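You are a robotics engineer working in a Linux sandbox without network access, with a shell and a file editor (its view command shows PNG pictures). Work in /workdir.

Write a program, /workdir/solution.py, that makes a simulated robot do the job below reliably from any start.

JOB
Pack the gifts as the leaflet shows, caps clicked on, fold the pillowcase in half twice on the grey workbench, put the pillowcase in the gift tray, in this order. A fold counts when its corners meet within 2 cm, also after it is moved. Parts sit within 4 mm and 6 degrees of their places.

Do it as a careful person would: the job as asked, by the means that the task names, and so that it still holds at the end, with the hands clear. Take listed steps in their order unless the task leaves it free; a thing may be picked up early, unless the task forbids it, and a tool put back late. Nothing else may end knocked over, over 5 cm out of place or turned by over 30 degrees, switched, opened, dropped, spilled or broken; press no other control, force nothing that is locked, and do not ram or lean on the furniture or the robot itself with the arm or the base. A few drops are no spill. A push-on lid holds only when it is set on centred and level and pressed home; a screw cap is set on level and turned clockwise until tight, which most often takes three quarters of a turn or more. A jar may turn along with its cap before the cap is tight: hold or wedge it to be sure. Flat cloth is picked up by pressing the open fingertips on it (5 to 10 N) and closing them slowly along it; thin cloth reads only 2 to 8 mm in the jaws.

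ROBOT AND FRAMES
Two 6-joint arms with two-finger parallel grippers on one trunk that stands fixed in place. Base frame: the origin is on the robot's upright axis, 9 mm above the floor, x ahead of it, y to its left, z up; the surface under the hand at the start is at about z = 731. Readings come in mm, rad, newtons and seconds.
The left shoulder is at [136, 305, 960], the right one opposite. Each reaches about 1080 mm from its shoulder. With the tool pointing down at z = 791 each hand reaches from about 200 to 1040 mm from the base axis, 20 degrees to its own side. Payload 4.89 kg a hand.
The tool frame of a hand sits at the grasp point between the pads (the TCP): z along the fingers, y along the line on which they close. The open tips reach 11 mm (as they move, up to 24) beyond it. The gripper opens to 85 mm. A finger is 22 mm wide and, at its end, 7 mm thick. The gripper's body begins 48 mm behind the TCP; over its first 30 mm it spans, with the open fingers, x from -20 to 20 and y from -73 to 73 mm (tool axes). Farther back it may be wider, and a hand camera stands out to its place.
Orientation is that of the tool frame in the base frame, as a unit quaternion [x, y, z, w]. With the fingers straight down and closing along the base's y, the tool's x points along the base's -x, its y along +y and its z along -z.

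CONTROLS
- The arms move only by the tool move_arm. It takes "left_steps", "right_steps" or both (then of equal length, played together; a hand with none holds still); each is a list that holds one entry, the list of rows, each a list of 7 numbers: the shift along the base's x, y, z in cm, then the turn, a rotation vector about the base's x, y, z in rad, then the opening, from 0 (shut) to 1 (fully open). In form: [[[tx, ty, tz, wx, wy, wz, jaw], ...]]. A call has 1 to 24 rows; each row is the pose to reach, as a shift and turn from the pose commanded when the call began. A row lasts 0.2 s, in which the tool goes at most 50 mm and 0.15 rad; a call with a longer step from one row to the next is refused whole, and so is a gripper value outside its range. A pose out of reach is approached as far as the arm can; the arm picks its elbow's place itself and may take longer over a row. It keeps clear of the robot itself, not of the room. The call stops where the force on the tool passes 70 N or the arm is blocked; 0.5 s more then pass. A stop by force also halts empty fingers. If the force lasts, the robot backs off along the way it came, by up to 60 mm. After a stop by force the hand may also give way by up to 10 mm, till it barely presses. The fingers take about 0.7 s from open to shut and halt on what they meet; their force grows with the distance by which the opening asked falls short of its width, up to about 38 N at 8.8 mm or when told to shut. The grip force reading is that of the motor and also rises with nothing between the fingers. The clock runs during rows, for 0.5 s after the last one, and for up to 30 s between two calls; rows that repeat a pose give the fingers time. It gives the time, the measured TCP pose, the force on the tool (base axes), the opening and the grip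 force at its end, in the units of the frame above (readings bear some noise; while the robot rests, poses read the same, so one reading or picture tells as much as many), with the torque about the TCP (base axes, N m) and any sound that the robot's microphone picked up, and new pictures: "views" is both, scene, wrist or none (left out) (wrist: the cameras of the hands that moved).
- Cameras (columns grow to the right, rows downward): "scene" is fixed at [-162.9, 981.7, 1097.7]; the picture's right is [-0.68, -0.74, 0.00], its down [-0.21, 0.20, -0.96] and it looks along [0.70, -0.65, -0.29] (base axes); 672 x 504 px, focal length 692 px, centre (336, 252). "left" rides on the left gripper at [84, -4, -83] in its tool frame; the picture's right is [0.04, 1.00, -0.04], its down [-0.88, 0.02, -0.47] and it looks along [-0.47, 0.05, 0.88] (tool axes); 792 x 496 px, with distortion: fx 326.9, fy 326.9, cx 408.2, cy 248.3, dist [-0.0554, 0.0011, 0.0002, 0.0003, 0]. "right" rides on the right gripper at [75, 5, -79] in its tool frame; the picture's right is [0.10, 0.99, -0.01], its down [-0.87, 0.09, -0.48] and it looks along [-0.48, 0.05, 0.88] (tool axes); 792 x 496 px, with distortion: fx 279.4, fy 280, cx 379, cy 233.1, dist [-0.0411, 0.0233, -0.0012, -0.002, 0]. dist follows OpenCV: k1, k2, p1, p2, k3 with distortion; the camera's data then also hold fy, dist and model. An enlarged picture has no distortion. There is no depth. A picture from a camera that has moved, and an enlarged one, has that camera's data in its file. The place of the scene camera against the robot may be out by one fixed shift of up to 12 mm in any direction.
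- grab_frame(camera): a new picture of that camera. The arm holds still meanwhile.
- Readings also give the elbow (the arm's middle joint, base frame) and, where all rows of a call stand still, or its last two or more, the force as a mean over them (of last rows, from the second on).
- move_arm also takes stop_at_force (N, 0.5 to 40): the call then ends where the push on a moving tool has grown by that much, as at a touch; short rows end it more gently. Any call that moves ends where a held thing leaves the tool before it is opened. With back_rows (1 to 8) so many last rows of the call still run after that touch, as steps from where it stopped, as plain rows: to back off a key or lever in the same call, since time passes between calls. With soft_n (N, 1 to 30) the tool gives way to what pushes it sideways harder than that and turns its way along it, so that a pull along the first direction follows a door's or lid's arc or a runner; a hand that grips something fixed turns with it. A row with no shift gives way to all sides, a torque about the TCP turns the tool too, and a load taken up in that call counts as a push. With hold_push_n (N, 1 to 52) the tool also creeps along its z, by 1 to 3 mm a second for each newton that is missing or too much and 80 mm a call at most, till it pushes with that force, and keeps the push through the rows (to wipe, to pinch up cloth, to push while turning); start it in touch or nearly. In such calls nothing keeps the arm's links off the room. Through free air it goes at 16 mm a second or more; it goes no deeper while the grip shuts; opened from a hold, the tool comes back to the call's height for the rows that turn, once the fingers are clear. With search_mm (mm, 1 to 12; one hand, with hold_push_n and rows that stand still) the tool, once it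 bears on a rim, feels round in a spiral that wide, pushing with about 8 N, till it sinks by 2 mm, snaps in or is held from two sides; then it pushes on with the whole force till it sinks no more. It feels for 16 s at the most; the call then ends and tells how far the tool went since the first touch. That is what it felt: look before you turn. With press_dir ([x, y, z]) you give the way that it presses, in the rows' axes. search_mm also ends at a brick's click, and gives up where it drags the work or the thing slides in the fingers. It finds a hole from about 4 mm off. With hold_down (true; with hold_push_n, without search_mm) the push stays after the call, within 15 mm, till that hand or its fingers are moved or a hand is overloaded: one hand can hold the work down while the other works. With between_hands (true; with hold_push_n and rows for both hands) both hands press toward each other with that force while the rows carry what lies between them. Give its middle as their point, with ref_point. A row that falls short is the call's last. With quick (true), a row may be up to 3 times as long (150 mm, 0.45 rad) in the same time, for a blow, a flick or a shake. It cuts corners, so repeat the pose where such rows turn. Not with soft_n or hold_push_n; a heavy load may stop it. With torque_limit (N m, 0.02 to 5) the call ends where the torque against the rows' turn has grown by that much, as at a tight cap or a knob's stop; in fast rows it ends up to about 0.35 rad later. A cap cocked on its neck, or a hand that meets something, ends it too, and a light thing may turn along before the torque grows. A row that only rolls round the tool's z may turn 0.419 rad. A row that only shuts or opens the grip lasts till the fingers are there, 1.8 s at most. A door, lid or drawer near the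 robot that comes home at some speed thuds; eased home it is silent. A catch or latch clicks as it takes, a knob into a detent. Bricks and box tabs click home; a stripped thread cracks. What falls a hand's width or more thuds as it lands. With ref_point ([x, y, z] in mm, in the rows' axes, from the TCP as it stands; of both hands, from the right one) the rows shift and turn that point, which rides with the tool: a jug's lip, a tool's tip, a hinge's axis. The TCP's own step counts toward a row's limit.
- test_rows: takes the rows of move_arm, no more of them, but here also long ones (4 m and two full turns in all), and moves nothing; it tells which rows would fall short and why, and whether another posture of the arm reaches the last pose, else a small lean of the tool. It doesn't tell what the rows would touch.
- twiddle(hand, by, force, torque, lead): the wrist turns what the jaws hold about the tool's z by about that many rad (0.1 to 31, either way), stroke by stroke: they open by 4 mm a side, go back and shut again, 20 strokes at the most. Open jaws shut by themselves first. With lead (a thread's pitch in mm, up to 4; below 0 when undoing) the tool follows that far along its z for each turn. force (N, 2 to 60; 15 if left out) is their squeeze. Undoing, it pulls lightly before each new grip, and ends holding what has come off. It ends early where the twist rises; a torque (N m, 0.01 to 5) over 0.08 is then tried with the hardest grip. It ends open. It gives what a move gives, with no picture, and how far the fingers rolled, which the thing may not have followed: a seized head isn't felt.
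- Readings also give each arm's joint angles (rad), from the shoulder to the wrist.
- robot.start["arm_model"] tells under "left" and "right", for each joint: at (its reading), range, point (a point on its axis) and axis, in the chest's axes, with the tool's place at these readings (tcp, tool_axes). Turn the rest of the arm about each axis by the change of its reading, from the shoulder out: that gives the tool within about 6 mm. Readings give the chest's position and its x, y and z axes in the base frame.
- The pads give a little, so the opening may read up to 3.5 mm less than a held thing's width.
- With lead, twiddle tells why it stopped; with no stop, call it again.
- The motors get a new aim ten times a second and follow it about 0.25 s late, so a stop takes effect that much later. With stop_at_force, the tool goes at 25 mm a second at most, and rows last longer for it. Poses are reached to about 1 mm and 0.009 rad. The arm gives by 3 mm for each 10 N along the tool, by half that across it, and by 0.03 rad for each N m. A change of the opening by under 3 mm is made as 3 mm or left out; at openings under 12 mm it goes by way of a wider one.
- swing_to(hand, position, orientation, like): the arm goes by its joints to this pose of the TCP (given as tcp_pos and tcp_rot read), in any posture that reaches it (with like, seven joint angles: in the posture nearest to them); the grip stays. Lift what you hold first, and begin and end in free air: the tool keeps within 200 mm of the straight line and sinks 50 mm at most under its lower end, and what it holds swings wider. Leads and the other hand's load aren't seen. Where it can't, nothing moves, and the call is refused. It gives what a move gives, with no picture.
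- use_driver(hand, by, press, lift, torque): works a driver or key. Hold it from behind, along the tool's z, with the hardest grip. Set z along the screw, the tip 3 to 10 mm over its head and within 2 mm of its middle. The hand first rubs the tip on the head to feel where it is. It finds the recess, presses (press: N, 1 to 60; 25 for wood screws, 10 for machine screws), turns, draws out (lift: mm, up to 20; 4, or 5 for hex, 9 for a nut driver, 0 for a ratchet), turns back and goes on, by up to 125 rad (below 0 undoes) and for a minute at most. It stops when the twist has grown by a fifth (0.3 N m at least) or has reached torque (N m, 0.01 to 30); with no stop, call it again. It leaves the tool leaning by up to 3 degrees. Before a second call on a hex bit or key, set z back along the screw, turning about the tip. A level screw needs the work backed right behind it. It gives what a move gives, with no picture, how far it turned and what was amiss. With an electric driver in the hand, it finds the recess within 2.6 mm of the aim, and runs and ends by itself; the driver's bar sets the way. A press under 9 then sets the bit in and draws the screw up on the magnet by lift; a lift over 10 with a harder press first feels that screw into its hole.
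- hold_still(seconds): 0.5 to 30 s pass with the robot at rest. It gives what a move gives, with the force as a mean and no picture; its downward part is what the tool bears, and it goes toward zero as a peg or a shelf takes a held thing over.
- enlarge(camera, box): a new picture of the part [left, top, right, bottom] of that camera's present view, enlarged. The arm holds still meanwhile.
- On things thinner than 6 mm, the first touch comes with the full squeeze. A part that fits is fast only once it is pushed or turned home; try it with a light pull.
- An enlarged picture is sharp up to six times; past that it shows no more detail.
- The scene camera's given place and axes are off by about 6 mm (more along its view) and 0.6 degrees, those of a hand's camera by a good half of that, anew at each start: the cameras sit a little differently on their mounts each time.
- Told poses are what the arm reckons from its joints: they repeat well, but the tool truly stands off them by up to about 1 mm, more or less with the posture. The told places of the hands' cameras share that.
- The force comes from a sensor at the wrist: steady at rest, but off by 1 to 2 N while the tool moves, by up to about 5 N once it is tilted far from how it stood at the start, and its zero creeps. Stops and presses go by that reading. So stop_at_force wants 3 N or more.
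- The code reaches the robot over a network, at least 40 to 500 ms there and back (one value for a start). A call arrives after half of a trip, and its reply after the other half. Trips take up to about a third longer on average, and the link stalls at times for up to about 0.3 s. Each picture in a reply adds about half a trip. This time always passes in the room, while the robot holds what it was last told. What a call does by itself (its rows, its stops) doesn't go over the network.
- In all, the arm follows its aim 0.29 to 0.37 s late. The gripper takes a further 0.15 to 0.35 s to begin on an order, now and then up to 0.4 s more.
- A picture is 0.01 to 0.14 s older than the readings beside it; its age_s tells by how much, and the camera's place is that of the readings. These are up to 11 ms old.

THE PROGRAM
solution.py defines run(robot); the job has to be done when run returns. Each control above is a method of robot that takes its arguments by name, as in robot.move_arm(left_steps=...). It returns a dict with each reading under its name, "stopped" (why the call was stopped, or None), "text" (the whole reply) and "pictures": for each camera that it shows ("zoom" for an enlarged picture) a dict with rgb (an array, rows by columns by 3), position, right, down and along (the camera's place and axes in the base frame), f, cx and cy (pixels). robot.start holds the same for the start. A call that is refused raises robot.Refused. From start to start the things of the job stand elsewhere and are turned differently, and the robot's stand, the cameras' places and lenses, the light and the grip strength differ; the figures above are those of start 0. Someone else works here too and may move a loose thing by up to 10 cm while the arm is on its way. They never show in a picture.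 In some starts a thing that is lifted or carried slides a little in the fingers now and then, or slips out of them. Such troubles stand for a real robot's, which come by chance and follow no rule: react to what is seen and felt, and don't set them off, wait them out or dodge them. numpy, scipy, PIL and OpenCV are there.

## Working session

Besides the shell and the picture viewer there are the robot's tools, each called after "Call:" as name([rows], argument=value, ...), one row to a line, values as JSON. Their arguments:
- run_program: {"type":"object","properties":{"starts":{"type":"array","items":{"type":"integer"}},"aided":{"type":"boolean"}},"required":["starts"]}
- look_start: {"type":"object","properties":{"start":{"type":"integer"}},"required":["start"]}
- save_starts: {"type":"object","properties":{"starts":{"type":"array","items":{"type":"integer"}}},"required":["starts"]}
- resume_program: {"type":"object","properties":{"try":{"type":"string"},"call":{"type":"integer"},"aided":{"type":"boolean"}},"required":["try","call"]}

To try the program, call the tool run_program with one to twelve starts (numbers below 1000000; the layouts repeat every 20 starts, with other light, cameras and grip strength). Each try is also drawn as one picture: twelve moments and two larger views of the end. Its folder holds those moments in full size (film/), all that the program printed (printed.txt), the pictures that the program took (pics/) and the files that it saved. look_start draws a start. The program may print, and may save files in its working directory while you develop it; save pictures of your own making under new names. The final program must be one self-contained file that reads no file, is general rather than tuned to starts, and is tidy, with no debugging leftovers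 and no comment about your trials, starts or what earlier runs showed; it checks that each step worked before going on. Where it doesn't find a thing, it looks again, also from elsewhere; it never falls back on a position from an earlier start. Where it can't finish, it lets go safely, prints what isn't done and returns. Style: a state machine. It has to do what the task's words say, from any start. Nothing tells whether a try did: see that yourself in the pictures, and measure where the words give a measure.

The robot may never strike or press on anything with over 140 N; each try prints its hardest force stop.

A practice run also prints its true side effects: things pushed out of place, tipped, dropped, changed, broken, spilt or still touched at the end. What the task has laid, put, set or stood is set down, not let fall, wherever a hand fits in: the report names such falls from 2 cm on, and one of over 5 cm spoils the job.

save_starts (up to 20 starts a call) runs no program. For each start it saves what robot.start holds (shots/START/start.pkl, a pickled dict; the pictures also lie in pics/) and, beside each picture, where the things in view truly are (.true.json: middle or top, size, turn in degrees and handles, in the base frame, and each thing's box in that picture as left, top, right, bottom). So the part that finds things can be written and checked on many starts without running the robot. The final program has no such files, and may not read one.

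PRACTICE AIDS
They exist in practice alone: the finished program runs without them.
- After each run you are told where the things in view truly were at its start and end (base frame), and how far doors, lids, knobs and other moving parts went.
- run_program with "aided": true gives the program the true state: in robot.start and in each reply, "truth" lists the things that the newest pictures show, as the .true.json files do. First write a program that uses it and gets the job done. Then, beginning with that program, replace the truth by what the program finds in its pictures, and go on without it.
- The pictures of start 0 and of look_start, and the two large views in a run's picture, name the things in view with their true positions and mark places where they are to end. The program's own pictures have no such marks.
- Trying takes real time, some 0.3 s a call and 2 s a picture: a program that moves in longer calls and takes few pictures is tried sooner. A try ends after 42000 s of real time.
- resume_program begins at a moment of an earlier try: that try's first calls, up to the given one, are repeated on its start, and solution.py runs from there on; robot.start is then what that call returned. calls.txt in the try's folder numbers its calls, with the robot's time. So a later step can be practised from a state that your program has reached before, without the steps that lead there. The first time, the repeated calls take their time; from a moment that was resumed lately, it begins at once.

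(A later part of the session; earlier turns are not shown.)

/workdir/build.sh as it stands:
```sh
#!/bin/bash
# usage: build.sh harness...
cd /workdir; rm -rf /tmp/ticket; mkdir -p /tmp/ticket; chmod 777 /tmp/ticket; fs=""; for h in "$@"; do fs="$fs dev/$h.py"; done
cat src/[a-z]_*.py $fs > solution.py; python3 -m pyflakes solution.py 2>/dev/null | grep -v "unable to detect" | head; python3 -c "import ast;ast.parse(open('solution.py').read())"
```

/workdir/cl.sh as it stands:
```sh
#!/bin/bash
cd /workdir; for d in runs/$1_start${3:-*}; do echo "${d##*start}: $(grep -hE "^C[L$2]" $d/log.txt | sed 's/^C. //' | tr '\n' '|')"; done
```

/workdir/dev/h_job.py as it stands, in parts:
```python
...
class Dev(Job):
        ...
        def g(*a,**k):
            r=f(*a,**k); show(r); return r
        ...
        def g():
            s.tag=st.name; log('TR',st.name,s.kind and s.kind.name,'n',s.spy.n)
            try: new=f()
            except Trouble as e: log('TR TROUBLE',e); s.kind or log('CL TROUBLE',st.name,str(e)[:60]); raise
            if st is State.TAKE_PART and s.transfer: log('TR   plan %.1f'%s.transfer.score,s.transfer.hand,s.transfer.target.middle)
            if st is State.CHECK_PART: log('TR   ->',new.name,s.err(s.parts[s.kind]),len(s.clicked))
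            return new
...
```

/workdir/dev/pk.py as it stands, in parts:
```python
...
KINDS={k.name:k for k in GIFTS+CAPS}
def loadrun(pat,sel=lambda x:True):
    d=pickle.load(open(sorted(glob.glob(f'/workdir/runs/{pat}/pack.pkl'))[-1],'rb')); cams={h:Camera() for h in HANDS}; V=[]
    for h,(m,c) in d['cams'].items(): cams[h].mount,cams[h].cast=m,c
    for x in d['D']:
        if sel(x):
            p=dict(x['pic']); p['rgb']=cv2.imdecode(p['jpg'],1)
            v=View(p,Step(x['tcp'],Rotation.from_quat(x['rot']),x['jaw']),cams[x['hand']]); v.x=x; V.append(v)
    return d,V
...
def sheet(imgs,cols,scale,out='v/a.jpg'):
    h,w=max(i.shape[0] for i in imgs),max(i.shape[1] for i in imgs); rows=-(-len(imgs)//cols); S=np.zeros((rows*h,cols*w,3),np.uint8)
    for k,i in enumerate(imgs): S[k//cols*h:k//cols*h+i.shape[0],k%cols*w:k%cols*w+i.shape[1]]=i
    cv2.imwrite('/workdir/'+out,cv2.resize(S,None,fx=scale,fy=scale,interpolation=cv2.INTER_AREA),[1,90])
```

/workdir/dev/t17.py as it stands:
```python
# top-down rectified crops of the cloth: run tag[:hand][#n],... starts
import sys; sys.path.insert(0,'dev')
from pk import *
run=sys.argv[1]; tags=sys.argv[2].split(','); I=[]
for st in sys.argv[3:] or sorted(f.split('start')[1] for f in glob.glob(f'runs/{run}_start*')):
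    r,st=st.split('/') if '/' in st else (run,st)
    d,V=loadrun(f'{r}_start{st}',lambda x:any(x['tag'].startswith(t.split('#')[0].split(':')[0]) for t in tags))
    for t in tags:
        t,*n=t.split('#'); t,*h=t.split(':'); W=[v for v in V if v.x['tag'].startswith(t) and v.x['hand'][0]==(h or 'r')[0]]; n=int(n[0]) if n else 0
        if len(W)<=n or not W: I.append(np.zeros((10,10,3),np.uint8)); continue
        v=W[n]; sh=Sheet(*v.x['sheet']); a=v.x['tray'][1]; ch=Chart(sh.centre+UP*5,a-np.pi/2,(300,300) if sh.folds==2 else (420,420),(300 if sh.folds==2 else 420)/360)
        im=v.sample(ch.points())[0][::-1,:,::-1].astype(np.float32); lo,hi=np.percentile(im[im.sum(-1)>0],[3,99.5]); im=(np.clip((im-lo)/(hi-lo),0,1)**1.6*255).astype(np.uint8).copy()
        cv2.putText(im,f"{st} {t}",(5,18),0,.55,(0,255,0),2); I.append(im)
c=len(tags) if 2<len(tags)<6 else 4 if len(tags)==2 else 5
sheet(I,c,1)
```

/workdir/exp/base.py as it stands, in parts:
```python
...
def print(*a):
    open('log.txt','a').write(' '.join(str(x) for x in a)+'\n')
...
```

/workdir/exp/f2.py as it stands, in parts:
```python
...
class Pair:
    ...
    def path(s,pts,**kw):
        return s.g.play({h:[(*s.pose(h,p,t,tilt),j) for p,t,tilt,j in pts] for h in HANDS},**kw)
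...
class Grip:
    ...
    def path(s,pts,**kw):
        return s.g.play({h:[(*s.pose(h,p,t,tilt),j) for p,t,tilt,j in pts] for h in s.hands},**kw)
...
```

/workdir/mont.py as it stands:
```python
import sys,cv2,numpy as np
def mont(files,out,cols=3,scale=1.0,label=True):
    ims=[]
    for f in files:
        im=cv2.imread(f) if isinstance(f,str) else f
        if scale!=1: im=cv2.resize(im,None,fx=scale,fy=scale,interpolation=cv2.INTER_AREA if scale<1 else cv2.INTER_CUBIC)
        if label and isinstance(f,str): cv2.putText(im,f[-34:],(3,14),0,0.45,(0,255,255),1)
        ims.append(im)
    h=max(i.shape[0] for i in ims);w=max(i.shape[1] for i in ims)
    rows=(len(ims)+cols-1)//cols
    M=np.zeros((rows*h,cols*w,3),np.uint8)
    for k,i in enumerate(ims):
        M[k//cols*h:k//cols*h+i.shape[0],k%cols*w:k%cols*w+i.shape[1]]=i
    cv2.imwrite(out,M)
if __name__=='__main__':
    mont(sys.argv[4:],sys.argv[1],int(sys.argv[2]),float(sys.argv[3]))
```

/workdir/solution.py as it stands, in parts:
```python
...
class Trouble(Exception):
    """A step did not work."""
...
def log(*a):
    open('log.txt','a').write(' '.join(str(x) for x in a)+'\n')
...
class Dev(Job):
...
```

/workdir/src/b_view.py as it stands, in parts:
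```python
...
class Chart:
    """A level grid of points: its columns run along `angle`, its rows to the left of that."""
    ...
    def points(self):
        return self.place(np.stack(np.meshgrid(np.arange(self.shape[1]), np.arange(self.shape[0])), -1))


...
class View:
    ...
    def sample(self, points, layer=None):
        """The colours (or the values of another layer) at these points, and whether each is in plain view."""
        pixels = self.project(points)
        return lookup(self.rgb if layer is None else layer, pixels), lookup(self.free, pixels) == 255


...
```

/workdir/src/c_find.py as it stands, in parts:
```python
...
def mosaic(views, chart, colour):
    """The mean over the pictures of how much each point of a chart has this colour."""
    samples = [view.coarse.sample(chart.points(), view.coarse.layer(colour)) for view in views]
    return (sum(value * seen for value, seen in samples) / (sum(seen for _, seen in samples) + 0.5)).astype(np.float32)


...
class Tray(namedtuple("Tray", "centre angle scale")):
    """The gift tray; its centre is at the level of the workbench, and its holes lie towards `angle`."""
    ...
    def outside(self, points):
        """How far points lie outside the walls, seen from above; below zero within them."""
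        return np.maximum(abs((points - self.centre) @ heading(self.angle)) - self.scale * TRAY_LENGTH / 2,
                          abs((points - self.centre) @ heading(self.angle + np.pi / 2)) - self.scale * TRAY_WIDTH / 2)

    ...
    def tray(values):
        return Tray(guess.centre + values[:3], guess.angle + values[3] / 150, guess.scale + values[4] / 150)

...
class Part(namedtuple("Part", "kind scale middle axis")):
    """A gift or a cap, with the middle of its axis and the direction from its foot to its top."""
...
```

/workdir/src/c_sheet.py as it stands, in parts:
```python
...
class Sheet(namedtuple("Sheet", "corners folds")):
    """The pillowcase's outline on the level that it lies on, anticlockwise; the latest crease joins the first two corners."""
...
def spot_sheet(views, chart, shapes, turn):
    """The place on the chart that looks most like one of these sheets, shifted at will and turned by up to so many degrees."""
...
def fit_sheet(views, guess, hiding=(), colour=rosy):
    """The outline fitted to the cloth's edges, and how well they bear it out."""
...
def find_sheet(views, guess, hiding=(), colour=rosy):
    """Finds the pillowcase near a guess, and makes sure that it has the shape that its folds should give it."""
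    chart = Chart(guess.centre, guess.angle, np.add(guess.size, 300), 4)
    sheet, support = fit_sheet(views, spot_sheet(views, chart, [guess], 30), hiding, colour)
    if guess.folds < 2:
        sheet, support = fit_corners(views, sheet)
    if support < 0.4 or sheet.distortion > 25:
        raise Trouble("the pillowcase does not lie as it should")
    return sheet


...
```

```bash
cd /workdir; cat runs/0[3-5]*/log.txt | grep -h "TR TROUBLE" | cut -c12-70 | sort | uniq -c | sort -rn; cat runs/047*/printed.txt; python3 sum.py 057 | cut -c1-600
```

```text
     17 what was held slipped out of the fingers
      9 the arms cannot reach where the pillowcase has to go
      5 a move was refused (row 1 steps farther than a row can; not
      4 the pillowcase does not lie as it should
      2 the sleep balm jar slipped out of the fingers
      2 stopped in row 4 (left hand): the force on the tool passed 
      1 the white spray cap does not go home
      1 the tray is not where it was
      1 the lavender oil bottle does not go home
      1 the balm lid does not go home
TAKE_PART: what was held slipped out of the fingers
start4001 last: WITHDRAW None n 324 (SURVEY n0 spot mist e[ 1.2 -1.1 -6.4] t180/0 sc 0.40) (SURVEY n0 spot jar e[ 0.7 -0.6 -7.5] t180/0 sc 0.55) [TAKE_PART oil n 38: what was held slipped out of the fingers]
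start4003 last: WITHDRAW None n 302 (SURVEY n0 spot mist e[-1.3 -1.4 -3.3] t6/0 sc 0.34) (SURVEY n0 spot jar e[-1.2 -1.1 6.9] t178/0 sc 0.43) (SURVEY n0 spot oil e[-0.6 0.5 -2.9] t4/0 sc 0.42) (FIND_PART n29 spot oil e[-0.6 -0.8 -4.2] t0/0 sc 0.69) (TAKE_PART n38 conf oil e[-0.5 -1.4 -4.2] t0/0 sc 0.76) (FIND_PART n99 spot mist e[-0.1 -1.2 -3.6] t0/0 sc 0.61) (TAKE_PART n109 conf mist e[-0.1 -1.7 -3.6] t0/0 sc 0.69)
start4005 last: WITHDRAW None n 326 (SURVEY n0 spot mist e[-1.7 0.1 -1.5] t7/0 sc 0.44) (SURVEY n0 spot jar e[ 0.2 0.5 -8.2] t180/0 sc 0.61) (SURVEY n0 spot oil e[ 0.6 0.6 -9.3] t178/0 sc 0.49) (SEAT_PART n128 fit_ mist e[ 1.3 -0.4 -3.9] t1/0 sc 0.74)
start4008 last: WITHDRAW None n 317 (SURVEY n0 spot mist e[ -3.7 -14.9 -45.6] t88/0 sc 0.14) (SURVEY n0 spot jar e[ 1.8 -3.6 5.6] t91/14 sc 0.34) (SURVEY n0 spot oil e[-1.8 6.3 -8.8] t2/0 sc 0.27) (SEAT_PART n53 fit_ oil e[ 0.6 -0. -0.2] t1/0 sc 0.41)
start4009 last: WITHDRAW None n 339 (SURVEY n0 spot oil e[ -4.5 -11.8 4.8] t96/90 sc 0.34) [TAKE_PART jar n 89: what was held slipped out of the fingers] [SET_DOWN cap n 220: what was held slipped out of the fingers] [RECOVER_PART cap n 221: what was held slipped out of the fingers]
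start4010 last: WITHDRAW None n 311 (SURVEY n0 spot mist e[ 4. -11.2 -0.2] t14/0 sc 0.26)
start4011 last: WITHDRAW None n 412 (SURVEY n0 spot mist e[ 1.9 7.1 -0.5] t13/0 sc 0.26) (SURVEY n0 spot jar e[-2.9 2.7 0.3] t15/0 sc 0.40) (SURVEY n0 spot oil e[-1.5 -0.3 1.9] t1/0 sc 0.44) (SURVEY n0 spot cap e[ 27.6 -308.4 -15.1] t89/0 sc 0.24) (SEAT_PART n56 fit_ oil e[ 9.7 2. 32.3] t0/6 sc 0.35) [SEAT_PART oil n 56: the oil does not go home] FIND_TRAY oil n 67 (FIND_PART n267 spot cap e[ 69.6 -372.4 -12.1] t86/0 sc 0.27) (FIND_PART n267 spot cap e[ 35.4 -414.4 -9.3] t91/0 sc 0.26) SEARCH_PARTS cap n 277
start4013 last: WITHDRAW None n 318 (SURVEY n0 spot oil e[-2.7 2.1 -2.5] t14/0 sc 0.28) [SET_DOWN lid n 159: what was held slipped out of the fingers]
start4015 last: WITHDRAW None n 313 (SURVEY n0 spot jar e[-0.3 -0. -4.3] t176/0 sc 0.52)
start4016 last: WITHDRAW None n 348 (SURVEY n0 spot mist e[ 0.1 0.3 -5.7] t179/0 sc 0.37) (SURVEY n0 spot jar e[ 0.3 -0.1 8.6] t177/0 sc 0.45)
start4017 last: WITHDRAW None n 336 (SURVEY n0 spot mist e[-28. -19.9 1.9] t87/90 sc 0.31) (SURVEY n0 spot cap e[-0.2 2.2 -3.1] t22/0 sc 0.44) (TAKE_PART n210 conf cap e[-80.8 -29.2 -0.7] t0/0 sc 0.08) (FIND_PART n213 spot cap e[-26.9 -6.4 6.3] t21/0 sc 0.19)
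start4019 last: WITHDRAW None n 322 (SURVEY n0 spot jar e[ 0.2 -0.1 -5. ] t172/12 sc 0.50) (SURVEY n0 spot cap e[ -5.9 -9.6 -14.5] t90/0 sc 0.28) (SEAT_PART n224 fit_ cap e[ 0.5 -0.1 -0.9] t0/0 sc 0.44)
```

```bash
cd /workdir; grep -n "grips\|feels its way" src/f_pack.py; grep -n "FLAP" src/*.py; ls runs | tail -3
```

```text
64:    def grips(self, hand, part):
174:        """Makes sure from above that the part is still there, grips it and lifts it."""
194:        if not self.grips(hand, part):
204:        """Takes the held part to a pose. It may have slid in the fingers, so the hand feels its way down."""
258:        if not self.grips(hand, self.held):
src/e_cloth.py:10:FLAP = 31.0                     # how far beyond the fingertips such a hem comes to lie when it is let go
src/e_cloth.py:166:        edge, tilt, goal = self.grip.edge, self.grip.tilt, self.far_end.moved(FLAP)
src/e_cloth.py:172:        return Frame(self.far_end.at(FLAP, 0, height), self.far_end.angle, 0.0, self.tilt)
src/e_cloth.py:195:        return Sheet.behind(self.end.moved(FLAP), 2)
057_start4016
057_start4017
057_start4019
```

```bash
cd /workdir; sed -i 's/^FLAP = 31.0 /FLAP = 33.0 /; s/self.far_end.at(FLAP, 0, height)/self.far_end.at(FLAP, -2, height)/' src/e_cloth.py; cat dev/x1.py dev/x2.py; cat > dev/x3.py <<'E'

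# fake faults, each once, to try the recovery paths
def once(s,i,what):
    if s.i==i and not getattr(s,'injected',0):
        s.injected=1; log('CL INJ',what); raise Trouble('injected')
_lift=Dev.lift
def lift2(s,move):
    if s.tag=='FOLD_ONCE': once(s,0,'pleat')
    if s.tag=='FOLD_TWICE': once(s,2,'hem1')
    if s.tag=='LAY_IN_TRAY': once(s,5,'hem2')
    _lift(s,move)
    if s.tag=='FOLD_ONCE': once(s,1,'hanging')
    if s.tag=='FOLD_TWICE': once(s,3,'doubling')
    if s.tag=='LAY_IN_TRAY':
        if s.i==4 and not getattr(s,'injected',0): s.tray_in_doubt=True
        once(s,4,'haul')
Dev.lift=lift2
E
./build.sh h_base h_job x1 x3; grep -n "MOST_VISITS" solution.py
```

```text
SKIP=True
Job.MOST_VISITS=3
1982:    MOST_VISITS = 12            # to one state, for one thing
2173:            if visits[state, self.kind] > self.MOST_VISITS:
```

```bash
cd /workdir; echo "Job.MOST_VISITS=5" > dev/x2.py; ./build.sh h_base h_job x1 x2 x3
```

```text
(no output)
```

Call:
run_program(starts=[4000,4002,4004,4006,4007,4012], aided=true)

```text
start 4000: the program ran to its end; ended at 338 s after 148 calls; force stops 0; side effects: none; picture: runs/058_start4000/film.png
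truly, at the start (base frame, mm): pillow mist bottle middle [692.0, 629.0, 791.0], turned -49.0 degrees; sleep balm jar middle [500.0, 507.0, 761.0], turned 4.0 degrees; lavender oil bottle middle [606.0, 560.0, 779.0], turned 139.0 degrees; white spray cap middle [718.0, 522.0, 753.0], turned -111.0 degrees; balm lid middle [599.0, 443.0, 747.0], turned 126.0 degrees; pillowcase middle [688.0, 191.0, 731.0], its own corners [[452.0, 298.0, 732.0], [520.0, 4.0, 732.0], [914.0, 90.0, 733.0], [846.0, 383.0, 732.0]], 100% lying open; grey workbench top [865.0, 203.0, 731.0], turned -76.0 degrees; gift tray top [715.0, -178.0, 735.0], turned -76.0 degrees; small gift board middle [616.0, 522.0, 735.0], turned -65.0 degrees
truly, at the end (base frame, mm): pillow mist bottle middle [692.0, 629.0, 791.0], turned -49.0 degrees; sleep balm jar middle [500.0, 507.0, 761.0], turned 4.0 degrees; lavender oil bottle middle [606.0, 560.0, 779.0], turned 139.0 degrees; white spray cap middle [718.0, 522.0, 753.0], turned -111.0 degrees; balm lid middle [599.0, 443.0, 747.0], turned 126.0 degrees; pillowcase middle [694.0, -183.0, 738.0], its own corners [[584.0, -134.0, 741.0], [587.0, -131.0, 736.0], [588.0, -130.0, 738.0], [587.0, -127.0, 740.0]], 26% lying open; grey workbench top [865.0, 203.0, 731.0], turned -76.0 degrees; gift tray top [715.0, -178.0, 735.0], turned -76.0 degrees; small gift board middle [616.0, 522.0, 735.0], turned -65.0 degrees
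LAY_IN_TRAY: injected

start 4002: the program ran to its end; ended at 330 s after 135 calls; force stops 0; side effects: none; picture: runs/058_start4002/film.png
truly, at the start (base frame, mm): pillow mist bottle middle [635.0, 298.0, 797.0], turned -36.0 degrees; sleep balm jar middle [423.0, 363.0, 765.0], turned 90.0 degrees; lavender oil bottle middle [471.0, 255.0, 786.0], turned 107.0 degrees; white spray cap middle [612.0, 198.0, 761.0], turned 61.0 degrees; balm lid middle [395.0, 218.0, 755.0], turned -38.0 degrees; pillowcase middle [519.0, -63.0, 740.0], its own corners [[335.0, 120.0, 740.0], [295.0, -179.0, 740.0], [694.0, -237.0, 741.0], [734.0, 61.0, 740.0]], 100% lying open; grey workbench top [688.0, -114.0, 739.0], turned -97.0 degrees; gift tray top [415.0, -418.0, 743.0], turned -97.0 degrees; gift set leaflet middle [905.0, -176.0, 870.0], turned -117.0 degrees; small gift board middle [497.0, 267.0, 743.0], turned -97.0 degrees; gift tray middle [453.0, -423.0, 758.0], turned -97.0 degrees
truly, at the end (base frame, mm): pillow mist bottle middle [635.0, 298.0, 797.0], turned -36.0 degrees; sleep balm jar middle [423.0, 363.0, 765.0], turned 90.0 degrees; lavender oil bottle middle [471.0, 255.0, 786.0], turned 107.0 degrees; white spray cap middle [612.0, 198.0, 761.0], turned 61.0 degrees; balm lid middle [394.0, 215.0, 755.0], turned -35.0 degrees; pillowcase middle [396.0, -425.0, 749.0], its own corners [[312.0, -340.0, 750.0], [313.0, -343.0, 744.0], [310.0, -342.0, 747.0], [322.0, -333.0, 747.0]], 26% lying open; grey workbench top [688.0, -114.0, 739.0], turned -97.0 degrees; gift tray top [415.0, -418.0, 743.0], turned -97.0 degrees; gift tray middle [453.0, -423.0, 758.0], turned -97.0 degrees; small gift board middle [497.0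, 267.0, 743.0], turned -97.0 degrees
FOLD_TWICE: injected

start 4004: the program ran to its end; ended at 404 s after 202 calls; force stops 0; side effects: none; picture: runs/058_start4004/film.png
truly, at the start (base frame, mm): pillow mist bottle middle [480.0, 418.0, 795.0], turned -55.0 degrees; sleep balm jar middle [420.0, 324.0, 759.0], turned -165.0 degrees; lavender oil bottle middle [671.0, 408.0, 784.0], turned -78.0 degrees; white spray cap middle [567.0, 419.0, 759.0], turned 160.0 degrees; balm lid middle [593.0, 349.0, 754.0], turned -82.0 degrees; pillowcase middle [576.0, 43.0, 738.0], its own corners [[369.0, 198.0, 739.0], [372.0, -104.0, 739.0], [774.0, -105.0, 740.0], [772.0, 196.0, 739.0]], 100% lying open; grey workbench top [751.0, 16.0, 738.0], turned -89.0 degrees; gift tray top [525.0, -323.0, 742.0], turned -89.0 degrees; small gift board middle [555.0, 390.0, 742.0], turned -106.0 degrees; gift tray middle [562.0, -323.0, 757.0], turned -89.0 degrees
truly, at the end (base frame, mm): pillow mist bottle middle [480.0, 418.0, 795.0], turned -55.0 degrees; sleep balm jar middle [420.0, 324.0, 759.0], turned -165.0 degrees; lavender oil bottle middle [671.0, 408.0, 784.0], turned -78.0 degrees; white spray cap middle [567.0, 419.0, 759.0], turned 160.0 degrees; balm lid middle [593.0, 349.0, 754.0], turned -82.0 degrees; pillowcase middle [525.0, -276.0, 758.0], its own corners [[419.0, -240.0, 756.0], [420.0, -246.0, 743.0], [573.0, -176.0, 739.0], [531.0, -134.0, 742.0]], 29% lying open; grey workbench top [751.0, 16.0, 738.0], turned -89.0 degrees; gift tray top [525.0, -323.0, 742.0], turned -89.0 degrees; small gift board middle [555.0, 390.0, 742.0], turned -106.0 degrees; gift tray middle [562.0, -323.0, 757.0], turned -89.0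 degrees
FOLD_ONCE: injected
CHECK_TRAY: the pillowcase does not lie as it should
CHECK_TRAY: the pillowcase does not lie as it should
CHECK_TRAY: the pillowcase does not lie as it should
CHECK_TRAY: the pillowcase does not lie as it should
Not done: lay it neatly in the gift tray.

start 4006: the program ran to its end; ended at 291 s after 122 calls; force stops 0; side effects: none; picture: runs/058_start4006/film.png
truly, at the start (base frame, mm): pillow mist bottle middle [679.0, 155.0, 793.0], turned 26.0 degrees; sleep balm jar middle [639.0, 266.0, 762.0], turned -31.0 degrees; lavender oil bottle middle [582.0, 194.0, 780.0], turned 156.0 degrees; white spray cap middle [729.0, 132.0, 753.0], turned -175.0 degrees; balm lid middle [526.0, 215.0, 747.0], turned 77.0 degrees; pillowcase middle [600.0, -94.0, 731.0], its own corners [[430.0, 100.0, 731.0], [369.0, -195.0, 731.0], [763.0, -281.0, 733.0], [824.0, 14.0, 731.0]], 100% lying open; grey workbench top [765.0, -158.0, 731.0], turned -101.0 degrees; gift tray top [468.0, -440.0, 735.0], turned -101.0 degrees; small gift board middle [647.0, 223.0, 734.0], turned -106.0 degrees; gift set leaflet middle [978.0, -246.0, 859.0], turned -117.0 degrees; gift tray middle [509.0, -449.0, 752.0], turned -101.0 degrees
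truly, at the end (base frame, mm): pillow mist bottle middle [679.0, 155.0, 793.0], turned 26.0 degrees; sleep balm jar middle [639.0, 266.0, 762.0], turned -31.0 degrees; lavender oil bottle middle [582.0, 194.0, 780.0], turned 156.0 degrees; white spray cap middle [729.0, 132.0, 753.0], turned -175.0 degrees; balm lid middle [526.0, 215.0, 747.0], turned 77.0 degrees; pillowcase middle [452.0, -440.0, 740.0], its own corners [[374.0, -351.0, 742.0], [378.0, -347.0, 736.0], [375.0, -347.0, 739.0], [379.0, -348.0, 740.0]], 26% lying open; grey workbench top [765.0, -158.0, 731.0], turned -101.0 degrees; gift tray top [468.0, -440.0, 735.0], turned -101.0 degrees; gift tray middle [509.0, -449.0, 752.0], turned -101.0 degrees
FOLD_ONCE: injected

start 4007: the program ran to its end; ended at 487 s after 200 calls; force stops 0; side effects: none; picture: runs/058_start4007/film.png
truly, at the start (base frame, mm): pillow mist bottle middle [569.0, 178.0, 799.0], turned -91.0 degrees; sleep balm jar middle [641.0, 262.0, 775.0], turned 179.0 degrees; lavender oil bottle middle [754.0, 289.0, 793.0], turned 111.0 degrees; white spray cap middle [703.0, 269.0, 766.0], turned -61.0 degrees; balm lid middle [818.0, 185.0, 759.0], turned -177.0 degrees; pillowcase middle [695.0, -99.0, 744.0], its own corners [[519.0, 90.0, 744.0], [468.0, -207.0, 744.0], [864.0, -280.0, 745.0], [915.0, 17.0, 744.0]], 100% lying open; grey workbench top [862.0, -156.0, 743.0], turned -99.0 degrees; gift tray top [575.0, -449.0, 747.0], turned -99.0 degrees; small gift board middle [769.0, 232.0, 747.0], turned -91.0 degrees; gift tray middle [617.0, -456.0, 764.0], turned -99.0 degrees
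truly, at the end (base frame, mm): pillow mist bottle middle [569.0, 178.0, 799.0], turned -91.0 degrees; sleep balm jar middle [641.0, 262.0, 775.0], turned 179.0 degrees; lavender oil bottle middle [754.0, 289.0, 793.0], turned 111.0 degrees; white spray cap middle [703.0, 269.0, 766.0], turned -61.0 degrees; balm lid middle [818.0, 185.0, 759.0], turned -177.0 degrees; pillowcase middle [545.0, -448.0, 752.0], its own corners [[463.0, -364.0, 754.0], [466.0, -359.0, 749.0], [466.0, -358.0, 751.0], [467.0, -361.0, 752.0]], 27% lying open; grey workbench top [862.0, -156.0, 743.0], turned -99.0 degrees; gift tray top [575.0, -449.0, 747.0], turned -99.0 degrees; gift tray middle [617.0, -456.0, 764.0], turned -99.0 degrees
LAY_IN_TRAY: injected
CHECK_TRAY: the pillowcase does not lie as it should
CHECK_TRAY: the pillowcase does not lie as it should
CHECK_TRAY: the pillowcase does not lie as it should
CHECK_TRAY: the pillowcase does not lie as it should
Not done: lay it neatly in the gift tray.

start 4012: the program ran to its end; ended at 250 s after 115 calls; force stops 0; side effects: none; picture: runs/058_start4012/film.png
truly, at the start (base frame, mm): pillow mist bottle middle [539.0, 95.0, 803.0], turned -4.0 degrees; sleep balm jar middle [502.0, 199.0, 772.0], turned 177.0 degrees; lavender oil bottle middle [641.0, 201.0, 790.0], turned -66.0 degrees; white spray cap middle [751.0, 102.0, 763.0], turned -3.0 degrees; balm lid middle [798.0, 147.0, 756.0], turned -66.0 degrees; pillowcase middle [602.0, -167.0, 740.0], its own corners [[441.0, 35.0, 740.0], [367.0, -257.0, 740.0], [756.0, -361.0, 742.0], [830.0, -69.0, 740.0]], 100% lying open; grey workbench top [764.0, -238.0, 740.0], turned -104.0 degrees; gift tray top [453.0, -507.0, 744.0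], turned -104.0 degrees; small gift board middle [649.0, 142.0, 744.0], turned -92.0 degrees; gift tray middle [495.0, -517.0, 761.0], turned -104.0 degrees; gift set leaflet middle [958.0, -319.0, 874.0], turned -104.0 degrees
truly, at the end (base frame, mm): pillow mist bottle middle [539.0, 95.0, 803.0], turned -4.0 degrees; sleep balm jar middle [502.0, 199.0, 772.0], turned 177.0 degrees; lavender oil bottle middle [641.0, 201.0, 790.0], turned -66.0 degrees; white spray cap middle [751.0, 102.0, 763.0], turned -3.0 degrees; balm lid middle [798.0, 147.0, 756.0], turned -66.0 degrees; pillowcase middle [420.0, -509.0, 749.0], its own corners [[350.0, -416.0, 752.0], [350.0, -408.0, 745.0], [353.0, -407.0, 748.0], [354.0, -414.0, 749.0]], 27% lying open; gift tray top [453.0, -507.0, 744.0], turned -104.0 degrees; gift tray middle [495.0, -517.0, 761.0], turned -104.0 degrees
FOLD_TWICE: injected
```

```bash
cd /workdir; ./cl.sh 058 | cut -c1-700; grep -h "^FS\|^TR CHECK" runs/058_start4007/log.txt | tail -12; python3 dev/t17.py 058 'CHECK_TRAY#0,CHECK_TRAY#1'
```

```text
4000: x1.00|edge 5.5 -0.5deg z-1.2|F0 e-1,0 s0.97|j3/2|F1 0,-2 -1,-2 s0.67 d13|j2/2 -0.4|F2 G6 (s0.85 d14 151x200)|j4/6 195 0.50 0.1 0.00 0.00|INJ haul|TROUBLE LAY_IN_TRAY injected|x1.00|edge 5.5 -0.5deg z-1.2|F2 G7 (s0.81 d10 150x197)|j4/5 195 0.50 0.1 0.00 0.00|t0.55/1|t0.55/1|END G8 (s0.78 d8 147x201)|
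4002: x0.96|edge 2.8 0.2deg z-0.8|F0 e-2,0 s0.94|j2/2|F1 3,0 -2,0 s0.70 d10|INJ hem1|TROUBLE FOLD_TWICE injected|edge 2.8 0.2deg z-0.8|F1 3,2 -4,2 s0.56 d11|j3/2 -0.6|F2 G16 (s0.69 d9 148x198)|j4/5 188 0.50 0.1 0.15 0.60|t0.52/1|t0.53/1|END G15 (s0.65 d2 153x206)|
4004: x0.94|edge 4.6 0.0deg z-1.5|F0 e-1,0 s0.99|INJ pleat|TROUBLE FOLD_ONCE injected|edge 4.5 0.0deg z-1.5|F0 e-25,-2 s0.50|j3/4|F1 102,27 48,22 s0.61 d23|j3/4 -0.6|F2 G115 (s0.57 d17 154x225)|j2/3 184 0.50 0.1 0.00 0.00|t0.50/1|t0.51/1|TROUBLE CHECK_TRAY the pillowcase does not lie as it should|edge 4.5 0.0deg z-1.5|TROUBLE CHECK_TRAY the pillowcase does not lie as it should|edge 4.5 0.0deg z-1.5|TROUBLE CHECK_TRAY the pillowcase does not lie as it should|edge 4.4 0.0deg z-1.5|TROUBLE CHECK_TRAY the pillowcase does not lie as it should|
4006: x1.06|edge 5.0 -0.1deg z-0.6|F0 e-1,0 s0.99|j3/2|INJ hanging|TROUBLE FOLD_ONCE injected|edge 4.9 -0.1deg z-0.6|F1 1,0 -3,-1 s0.71 d12|j3/3 -0.6|F2 G6 (s0.86 d12 150x199)|j5/7 195 0.50 0.1 0.15 0.00|t0.54/0|t0.54/0|END G8 (s0.80 d6 151x204)|
4007: x1.07|edge 4.2 -0.2deg z-1.1|F0 e0,0 s0.98|j3/2|F1 2,0 -1,-2 s0.75 d6 |j2/3 -0.6|F2 G7 (s0.87 d12 150x200)|INJ hem2|TROUBLE LAY_IN_TRAY injected|edge 4.2 -0.2deg z-1.1|F2 G9 (s0.77 d11 150x196)|j4/4 195 0.95 0.1 0.15 0.00|t0.30/2|t0.31/2|TROUBLE CHECK_TRAY the pillowcase does not lie as it should|edge 4.2 -0.2deg z-1.1|TROUBLE CHECK_TRAY the pillowcase does not lie as it should|edge 4.2 -0.2deg z-1.1|TROUBLE CHECK_TRAY the pillowcase does not lie as it should|edge 4.2 -0.2deg z-1.1|TROUBLE CHECK_TRAY the pillowcase does not lie as it should|
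4012: x1.08|edge 3.9 0.2deg z-0.7|F0 e-2,1 s0.99|j3/2|F1 -1,-2 0,-2 s0.66 d9 |j3/2 -0.6|INJ doubling|TROUBLE FOLD_TWICE injected|edge 3.8 0.2deg z-0.7|F2 G12 (s0.87 d10 155x199)|j4/6 195 0.95 0.1 0.15 0.60|t0.46/1|t0.45/1|END G11 (s0.84 d6 156x202)|
FS [542.2 -28.7 741.9] 0.77 d11
TR CHECK_TRAY None n 129
FS [ 593.7 -459.   746.4] 0.33 d10
FS [ 545.6 -448.9  741.9] 0.76 d9
TR CHECK_TRAY None n 152
FS [ 588.2 -457.7  741.9] 0.33 d4
FS [ 545.8 -448.9  741.9] 0.76 d9
TR CHECK_TRAY None n 172
FS [ 586.  -457.2  741.9] 0.34 d9
FS [ 545.6 -448.9  741.9] 0.77 d9
TR CHECK_TRAY None n 192
FS [ 595.5 -459.2  741.9] 0.32 d9
```

View /workdir/v/a.jpg

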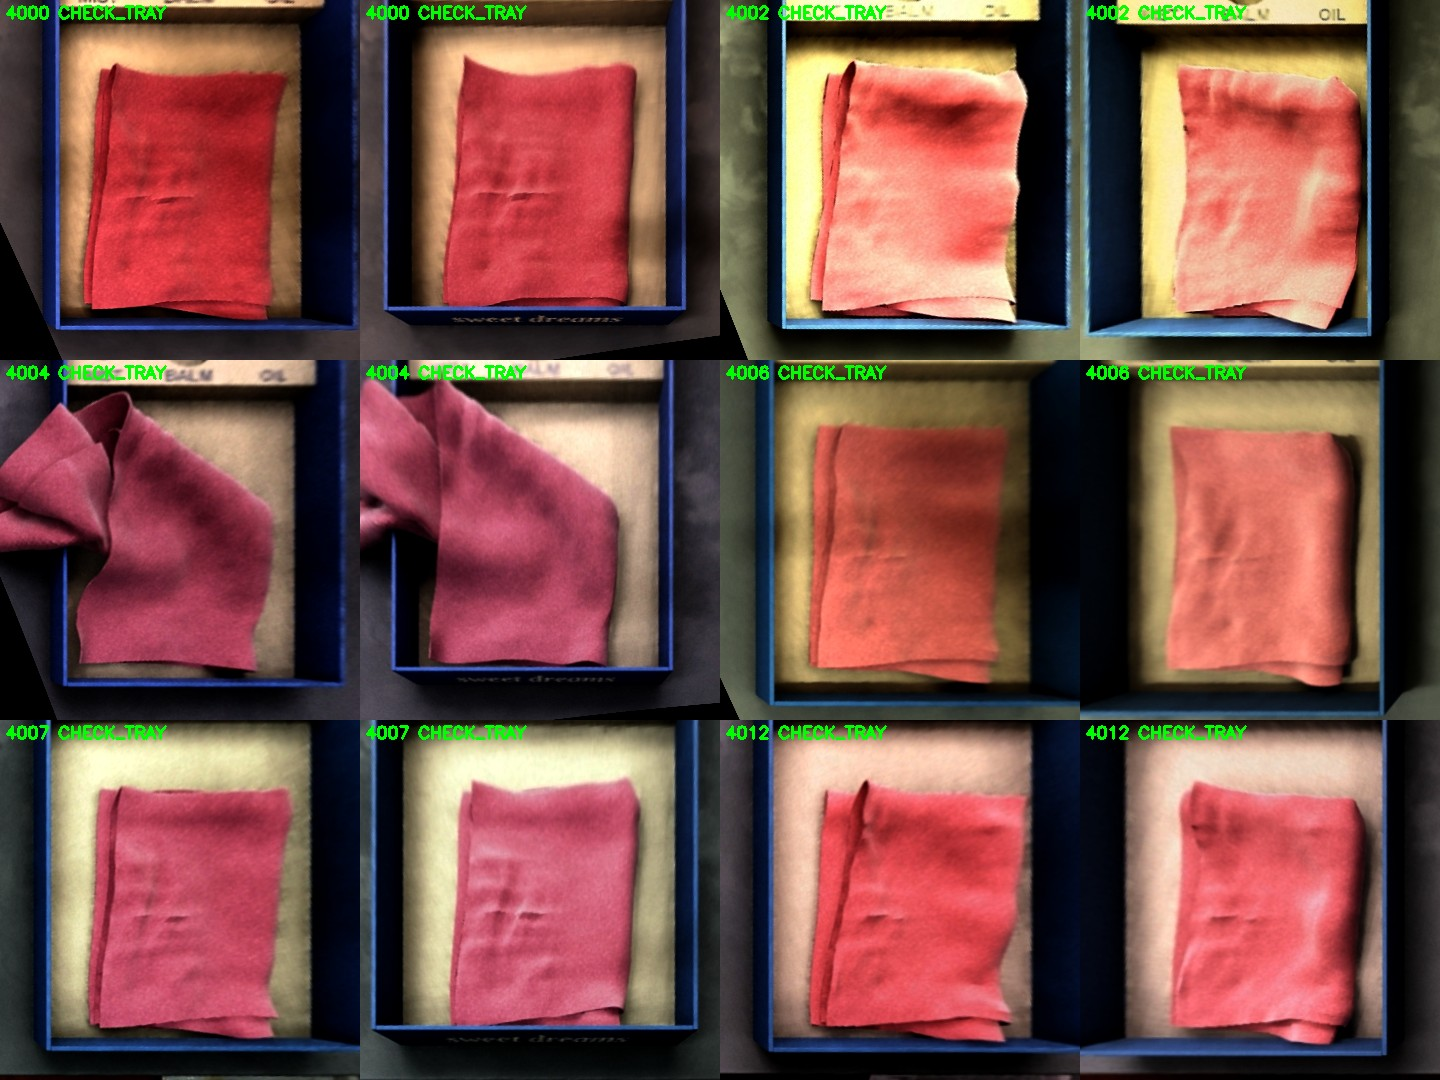

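```bash
cd /workdir; grep -n -B6 -A6 "INJ" runs/058_start4004/log.txt | cut -c1-260; cat dev/t17.py dev/t18.py; python3 dev/t17.py 058 'FOLD_ONCE#0,FOLD_ONCE#4,FOLD_ONCE#5,SLIDE_TO_EDGE#0' 4004
```

```text
30-CL F0 e-1,0 s0.99
31-  [46] t=93.4 real=82  l:[573.3, 175.2, 840.9] F[0.2, -0.8, 0.5] T[0.1, 0.03, -0.01] o85.3 g0.1 r:[571.6, -82.6, 840.2] F[0.3, -0.1, 0.3] T[0.01, 0.06, 0.0] o85.3 g0.1  
32-FS [574.3  41.3 736.5] 0.62 d8
33-  [49] t=95.5 real=85  l:[573.8, 175.1, 769.8] F[-0.7, -0.2, -0.8] T[0.02, -0.12, -0.01] o48.2 g0.2 r:[572.1, -82.4, 769.5] F[0.5, 0.4, 0.6] T[-0.07, 0.09, 0.01] o47.9 g0.1  
34-  [50] t=102.3 real=107 {'hold_push_n': 8} l:[573.4, 174.9, 763.4] F[-1.0, 1.0, 7.3] T[-0.11, 0.08, 0.01] o2.9 g9.5 r:[572.3, -82.5, 763.1] F[-1.4, -0.1, 7.8] T[-0.07, 0.05, 0.0] o2.5 g9.3  
35-  [51] t=103.3 real=111  l:[573.2, 175.0, 766.7] F[-1.3, -0.9, -1.0] T[0.12, -0.17, -0.01] o2.9 g8.8 r:[572.2, -82.4, 766.0] F[0.0, 0.4, 0.3] T[-0.04, 0.01, -0.01] o2.5 g9.3  
36:CL INJ pleat
37-TR TROUBLE injected
38-CL TROUBLE FOLD_ONCE injected
39-TR RECOVER_CLOTH None n 51
40-  [52] t=104.7 real=115 {'stop_at_force': 5} l:[573.4, 174.7, 763.7] F[0.5, 0.3, -0.3] T[-0.07, 0.1, 0.0] o2.9 g9.2 r:[572.4, -82.3, 763.4] F[0.5, 0.0, 1.3] T[-0.01, 0.1, -0.01] o2.5 g9.5 row 2 (right hand): the force on the tool changed by as much as was a
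41-  [53] t=106.4 real=120  l:[573.4, 174.7, 765.5] F[0.3, -0.1, -0.8] T[-0.01, 0.06, 0.01] o22.7 g0.0 r:[572.4, -82.3, 765.6] F[0.0, 0.2, 0.1] T[-0.03, 0.01, -0.02] o22.3 g0.0  
42-  [54] t=111.0 real=123  l:[379.8, 540.3, 1036.1] F[-0.4, -1.0, -0.2] T[0.14, -0.06, -0.01] o85.0 g0.1 r:[379.5, -540.5, 1035.5] F[0.3, 0.5, 0.2] T[-0.08, 0.06, -0.01] o85.3 g0.0  
# top-down rectified crops of the cloth: run tag[:hand][#n],... starts
import sys; sys.path.insert(0,'dev')
from pk import *
run=sys.argv[1]; tags=sys.argv[2].split(','); I=[]
for st in sys.argv[3:] or sorted(f.split('start')[1] for f in glob.glob(f'runs/{run}_start*')):
    r,st=st.split('/') if '/' in st else (run,st)
    d,V=loadrun(f'{r}_start{st}',lambda x:any(x['tag'].startswith(t.split('#')[0].split(':')[0]) for t in tags))
    for t in tags:
        t,*n=t.split('#'); t,*h=t.split(':'); W=[v for v in V if v.x['tag'].startswith(t) and v.x['hand'][0]==(h or 'r')[0]]; n=int(n[0]) if n else 0
        if len(W)<=n or not W: I.append(np.zeros((10,10,3),np.uint8)); continue
        v=W[n]; sh=Sheet(*v.x['sheet']); a=v.x['tray'][1]; ch=Chart(sh.centre+UP*5,a-np.pi/2,(300,300) if sh.folds==2 else (420,420),(300 if sh.folds==2 else 420)/360)
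        im=v.sample(ch.points())[0][::-1,:,::-1].astype(np.float32); lo,hi=np.percentile(im[im.sum(-1)>0],[3,99.5]); im=(np.clip((im-lo)/(hi-lo),0,1)**1.6*255).astype(np.uint8).copy()
        cv2.putText(im,f"{st} {t}",(5,18),0,.55,(0,255,0),2); I.append(im)
c=len(tags) if 2<len(tags)<6 else 4 if len(tags)==2 else 5
sheet(I,c,1)
import sys; sys.path.insert(0,'dev')
from pk import *
for run in sys.argv[1:]:
  for f in sorted(glob.glob(f'runs/{run}_start*/pack.pkl')):
    d,V=loadrun(f.split('/')[1],lambda x:x['tag'] in('CHECK_TRAY','LAY_IN_TRAY')); W=[v for v in V if v.x['tag'][0]=='L'][:2]; V=[v for v in V if v.x['tag'][0]=='C'][:3]
    if not V: continue
    x=V[0].x; tray=Tray(*x['tray']); g=Sheet(*x['sheet']); parts=[Part(KINDS[k],tray.scale,*p) for k,p in x['parts'].items()]; out=[]
    for col in (rosy,mauve,magenta):
        sh,sup=fit_sheet(V,spot_sheet(V,Chart(g.centre,g.angle,np.add(g.size,300),4),[g],30),[tray,*parts],col); out.append('s%.2f d%2.0f %3.0fx%3.0f o%3.0f'%(sup,sh.distortion,*sh.size,tray.outside(sh.corners).max()))
    t1,s1=fit_tray(W,tray,parts,STANDING_TRAY); t2,s2=fit_tray(W,spot_tray(W,Chart(tray.centre,0,(700,700),4))._replace(scale=tray.scale),parts,STANDING_TRAY)
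    mv=[]
    for a in range(4):
        tg=tray._replace(centre=tray.centre+heading(tray.angle+a*np.pi/2)*50); t3,s3=fit_tray(W,tg,parts,STANDING_TRAY); mv.append('%.2f/%.0f'%(s3,level_distance(t3.centre,tg.centre)))
    print(f.split('/')[1],' | '.join(out),'|| %.2f spot %.2f/%.0f'%(s1,s2,level_distance(t2.centre,tray.centre)),*mv)
```

View /workdir/v/a.jpg

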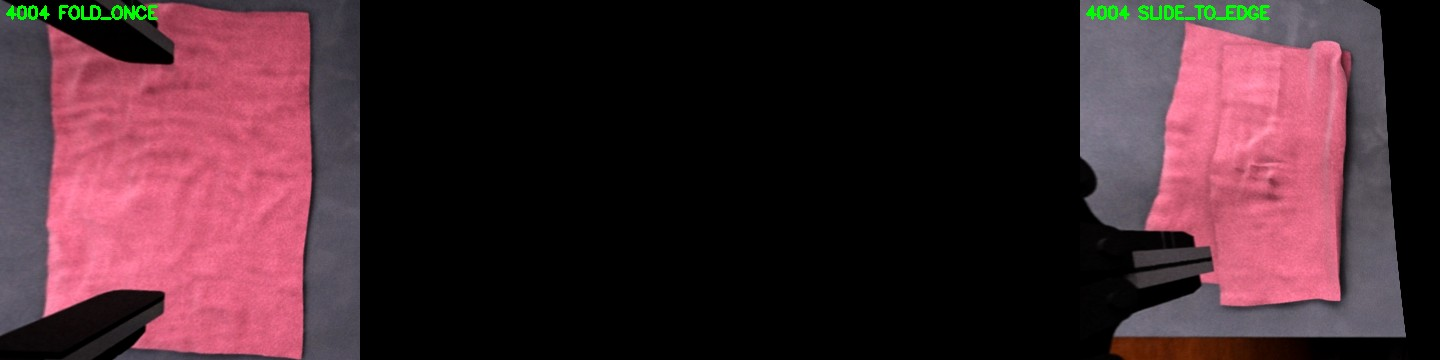

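```bash
cd /workdir; echo F0; cat runs/0[45]*/log.txt | grep -h "^CL F0" | grep -o "s[01]\.[0-9]*" | sort | uniq -c | head -8 | tr '\n' ' '; echo; echo F1; cat runs/05[4-8]*/log.txt | grep -h "^CL F1" | grep -o " d[0-9]*" | sort -k1.3n | uniq -c | tr '\n' ' '; cat runs/05[4-8]*/log.txt | grep -h "^CL F1" | grep -o "s[01]\.[0-9]*" | sort | head -5 | tr '\n' ' '; echo; echo F2;  cat runs/05[4-8]*/log.txt | grep -h "^CL F2" | grep -o " d[0-9]*" | sort -k1.3n | uniq -c | tr '\n' ' '
cat > dev/t20.py <<'E'
import sys; sys.path.insert(0,'dev')
from pk import *
I=[]
for r in sys.argv[1:]:
    d,V=loadrun(r,lambda x:x['tag']=='CHECK_TRAY'); V=V[:3]; g=Sheet(*V[0].x['sheet']); ch=Chart(g.centre,g.angle,np.add(g.size,300),2)
    I+=[V[1].sample(ch.points())[0][...,::-1]]+[cv2.cvtColor(np.clip(mosaic(V,ch,c)*255,0,255).astype(np.uint8),8) for c in (pink,magenta)]
sheet(I,6,1)
E
python3 dev/t20.py 058_start4007 058_start4002 058_start4006 057_start4011
```

```text
F0
      1 s0.50       2 s0.94       2 s0.97       6 s0.98       8 s0.99 
F1
      2  d6       1  d8       4  d9       1  d10       4  d11       4  d12       1  d13       1  d15       1  d23 s0.56 s0.61 s0.64 s0.66 s0.67 
F2
      2  d9       6  d10       3  d11       8  d12       6  d13       3  d14       2  d15       1  d17 
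```

View /workdir/v/a.jpg

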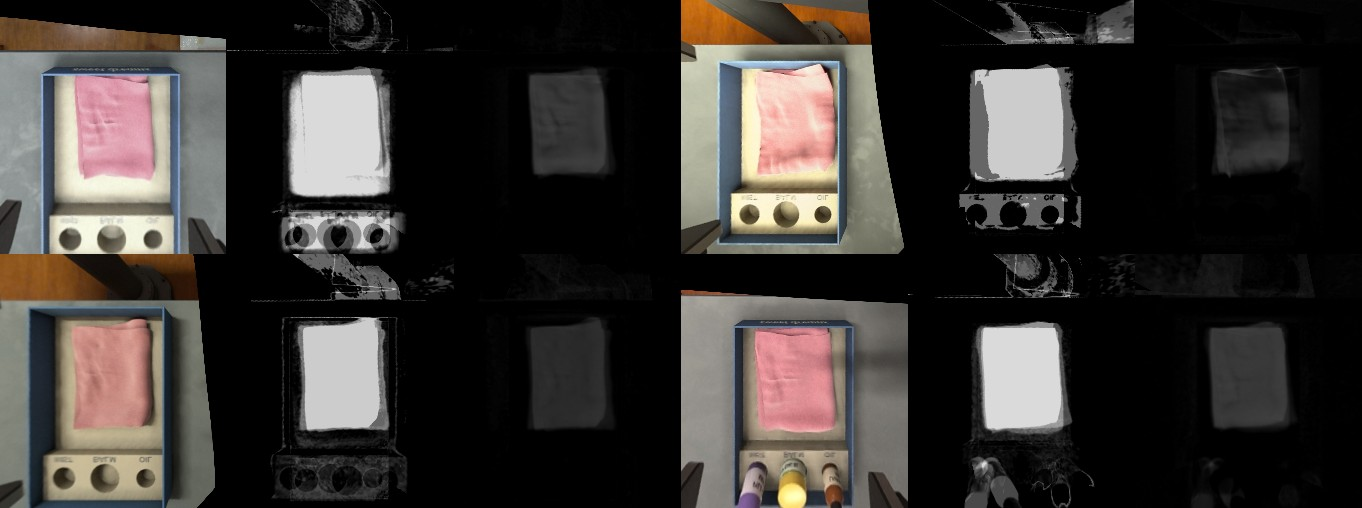

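```bash
cd /workdir; grep -h -B1 "^CL F0" runs/05[4-8]*/log.txt | grep "^FS" | grep -o " d[0-9]*" | sort -k1.3n | uniq -c | tr '\n' ' '; python3 - <<'E'
p='src/c_sheet.py'; s=open(p).read()
s=s.replace('''    sheet, support = fit_sheet(views, spot_sheet(views, chart, [guess], 30), hiding, colour)
''','''    sheet, support = max((fit_sheet(views, start, hiding, colour) for start in (spot_sheet(views, chart, [guess], 30), guess)),
                         key=lambda fit: fit[1])
''')
s=s.replace("if support < 0.4 or sheet.distortion > 25:","if support < (0.4 if guess.folds else 0.65) or sheet.distortion > 17 + 4 * guess.folds:")
open(p,'w').write(s)
E
cat > dev/t21.py <<'E'
import sys; sys.path.insert(0,'dev')
from pk import *
for run in sys.argv[1:]:
  for f in sorted(glob.glob(f'runs/{run}_start*/pack.pkl')):
    d,V=loadrun(f.split('/')[1],lambda x:x['tag']=='CHECK_TRAY'); V=V[:3]
    if not V: continue
    x=V[0].x; tray=Tray(*x['tray']); g=Sheet(*x['sheet']); parts=[Part(KINDS[k],tray.scale,*p) for k,p in x['parts'].items()]
    try: sh=find_sheet(V,g,[tray,*parts],magenta); print(f[5:18],'d%2.0f o%3.0f'%(sh.distortion,tray.outside(sh.corners).max()),end=' | ')
    except Trouble as e: print(f[5:18],e,end=' | ')
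E
python3 dev/t21.py 056 057 058
```

```text
      3  d1      15  d2       7  d3       4  d4       1  d5 056_start14/p d 8 o -4 | 056_start18/p d10 o -3 | 056_start2/pa d 9 o -4 | 056_start4/pa d 8 o -6 | 056_start6/pa d11 o-18 | 056_start7/pa d 7 o -8 | 057_start4001 d 7 o -1 | 057_start4003 d 7 o -1 | 057_start4005 d 3 o-17 | 057_start4008 d 7 o -3 | 057_start4009 d11 o -7 | 057_start4010 d 7 o -2 | 057_start4011 d 7 o -4 | 057_start4013 d 4 o -7 | 057_start4015 d 7 o -2 | 057_start4016 d 7 o -3 | 057_start4017 d 7 o -3 | 057_start4019 d 6 o -1 | 058_start4000 d 8 o -1 | 058_start4002 d 2 o -1 | 058_start4004 the pillowcase does not lie as it should | 058_start4006 d 6 o-14 | 058_start4007 d 7 o -4 | 058_start4012 d 6 o  1 | 
```

```bash
cd /workdir; ls -t v | head -50 | tr '\n' ' '; ls dev exp | tr '\n' ' '; grep -il leaflet dev/* exp/* 2>/dev/null
```

```text
a.jpg c.jpg b.jpg leaf2017_1.png leaf2017_0.png leaf2014_1.png leaf2014_0.png leaf2009_1.png leaf2009_0.png leaf2008_1.png leaf2008_0.png leaf2004_1.png leaf2004_0.png a.png leaf.png scene.jpg dev: data.py h_base.py h_c2.py h_c3.py h_c4.py h_cloth.py h_data.py h_face.py h_fast.py h_folds.py h_job.py h_job_old.py h_k1.py h_k2.py h_k3.py h_k4.py h_k5.py h_k6.py h_k7.py h_k8.py h_key.py h_lab.py h_m.py h_map.py h_p1.py h_p2.py h_pack.py mkkey.py moved.py pk.py plan2.py plan3.py plan_dbg.py plan_test.py reach2.py reach3.py reach4.py reach5.py reach6.py reach7.py reach8.py reach9.py t1.py t10.py t11.py t12.py t13.py t14.py t15.py t16.py t17.py t18.py t19.py t2.py t20.py t21.py t3.py t4.py t5.py t6.py t7.py t8.py t9.py t_cal.py t_find.py t_leaf.py t_parts.py t_plan.py t_tray.py x1.py x2.py x3.py x4.py x5.py x6.py  exp: base.py c1.py c10.py c11.py c12.py c2.py c3.py c4.py c5.py c6.py c7.py c8.py c9.py cal1.txt cal2.txt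 f2.py f3.py hf.py key.py kin.py mount2000.pkl mount2001.pkl mount2002.pkl mount2003.pkl mount2004.pkl mount2005.pkl mount2006.pkl mount2007.pkl mount2008.pkl mount2009.pkl mount2010.pkl mount2011.pkl mount2012.pkl mount2013.pkl mount2014.pkl mount2015.pkl mount2016.pkl mount2017.pkl mount2018.pkl mount2019.pkl p.txt q.txt t1.py dev/h_data.py
dev/t_leaf.py
```

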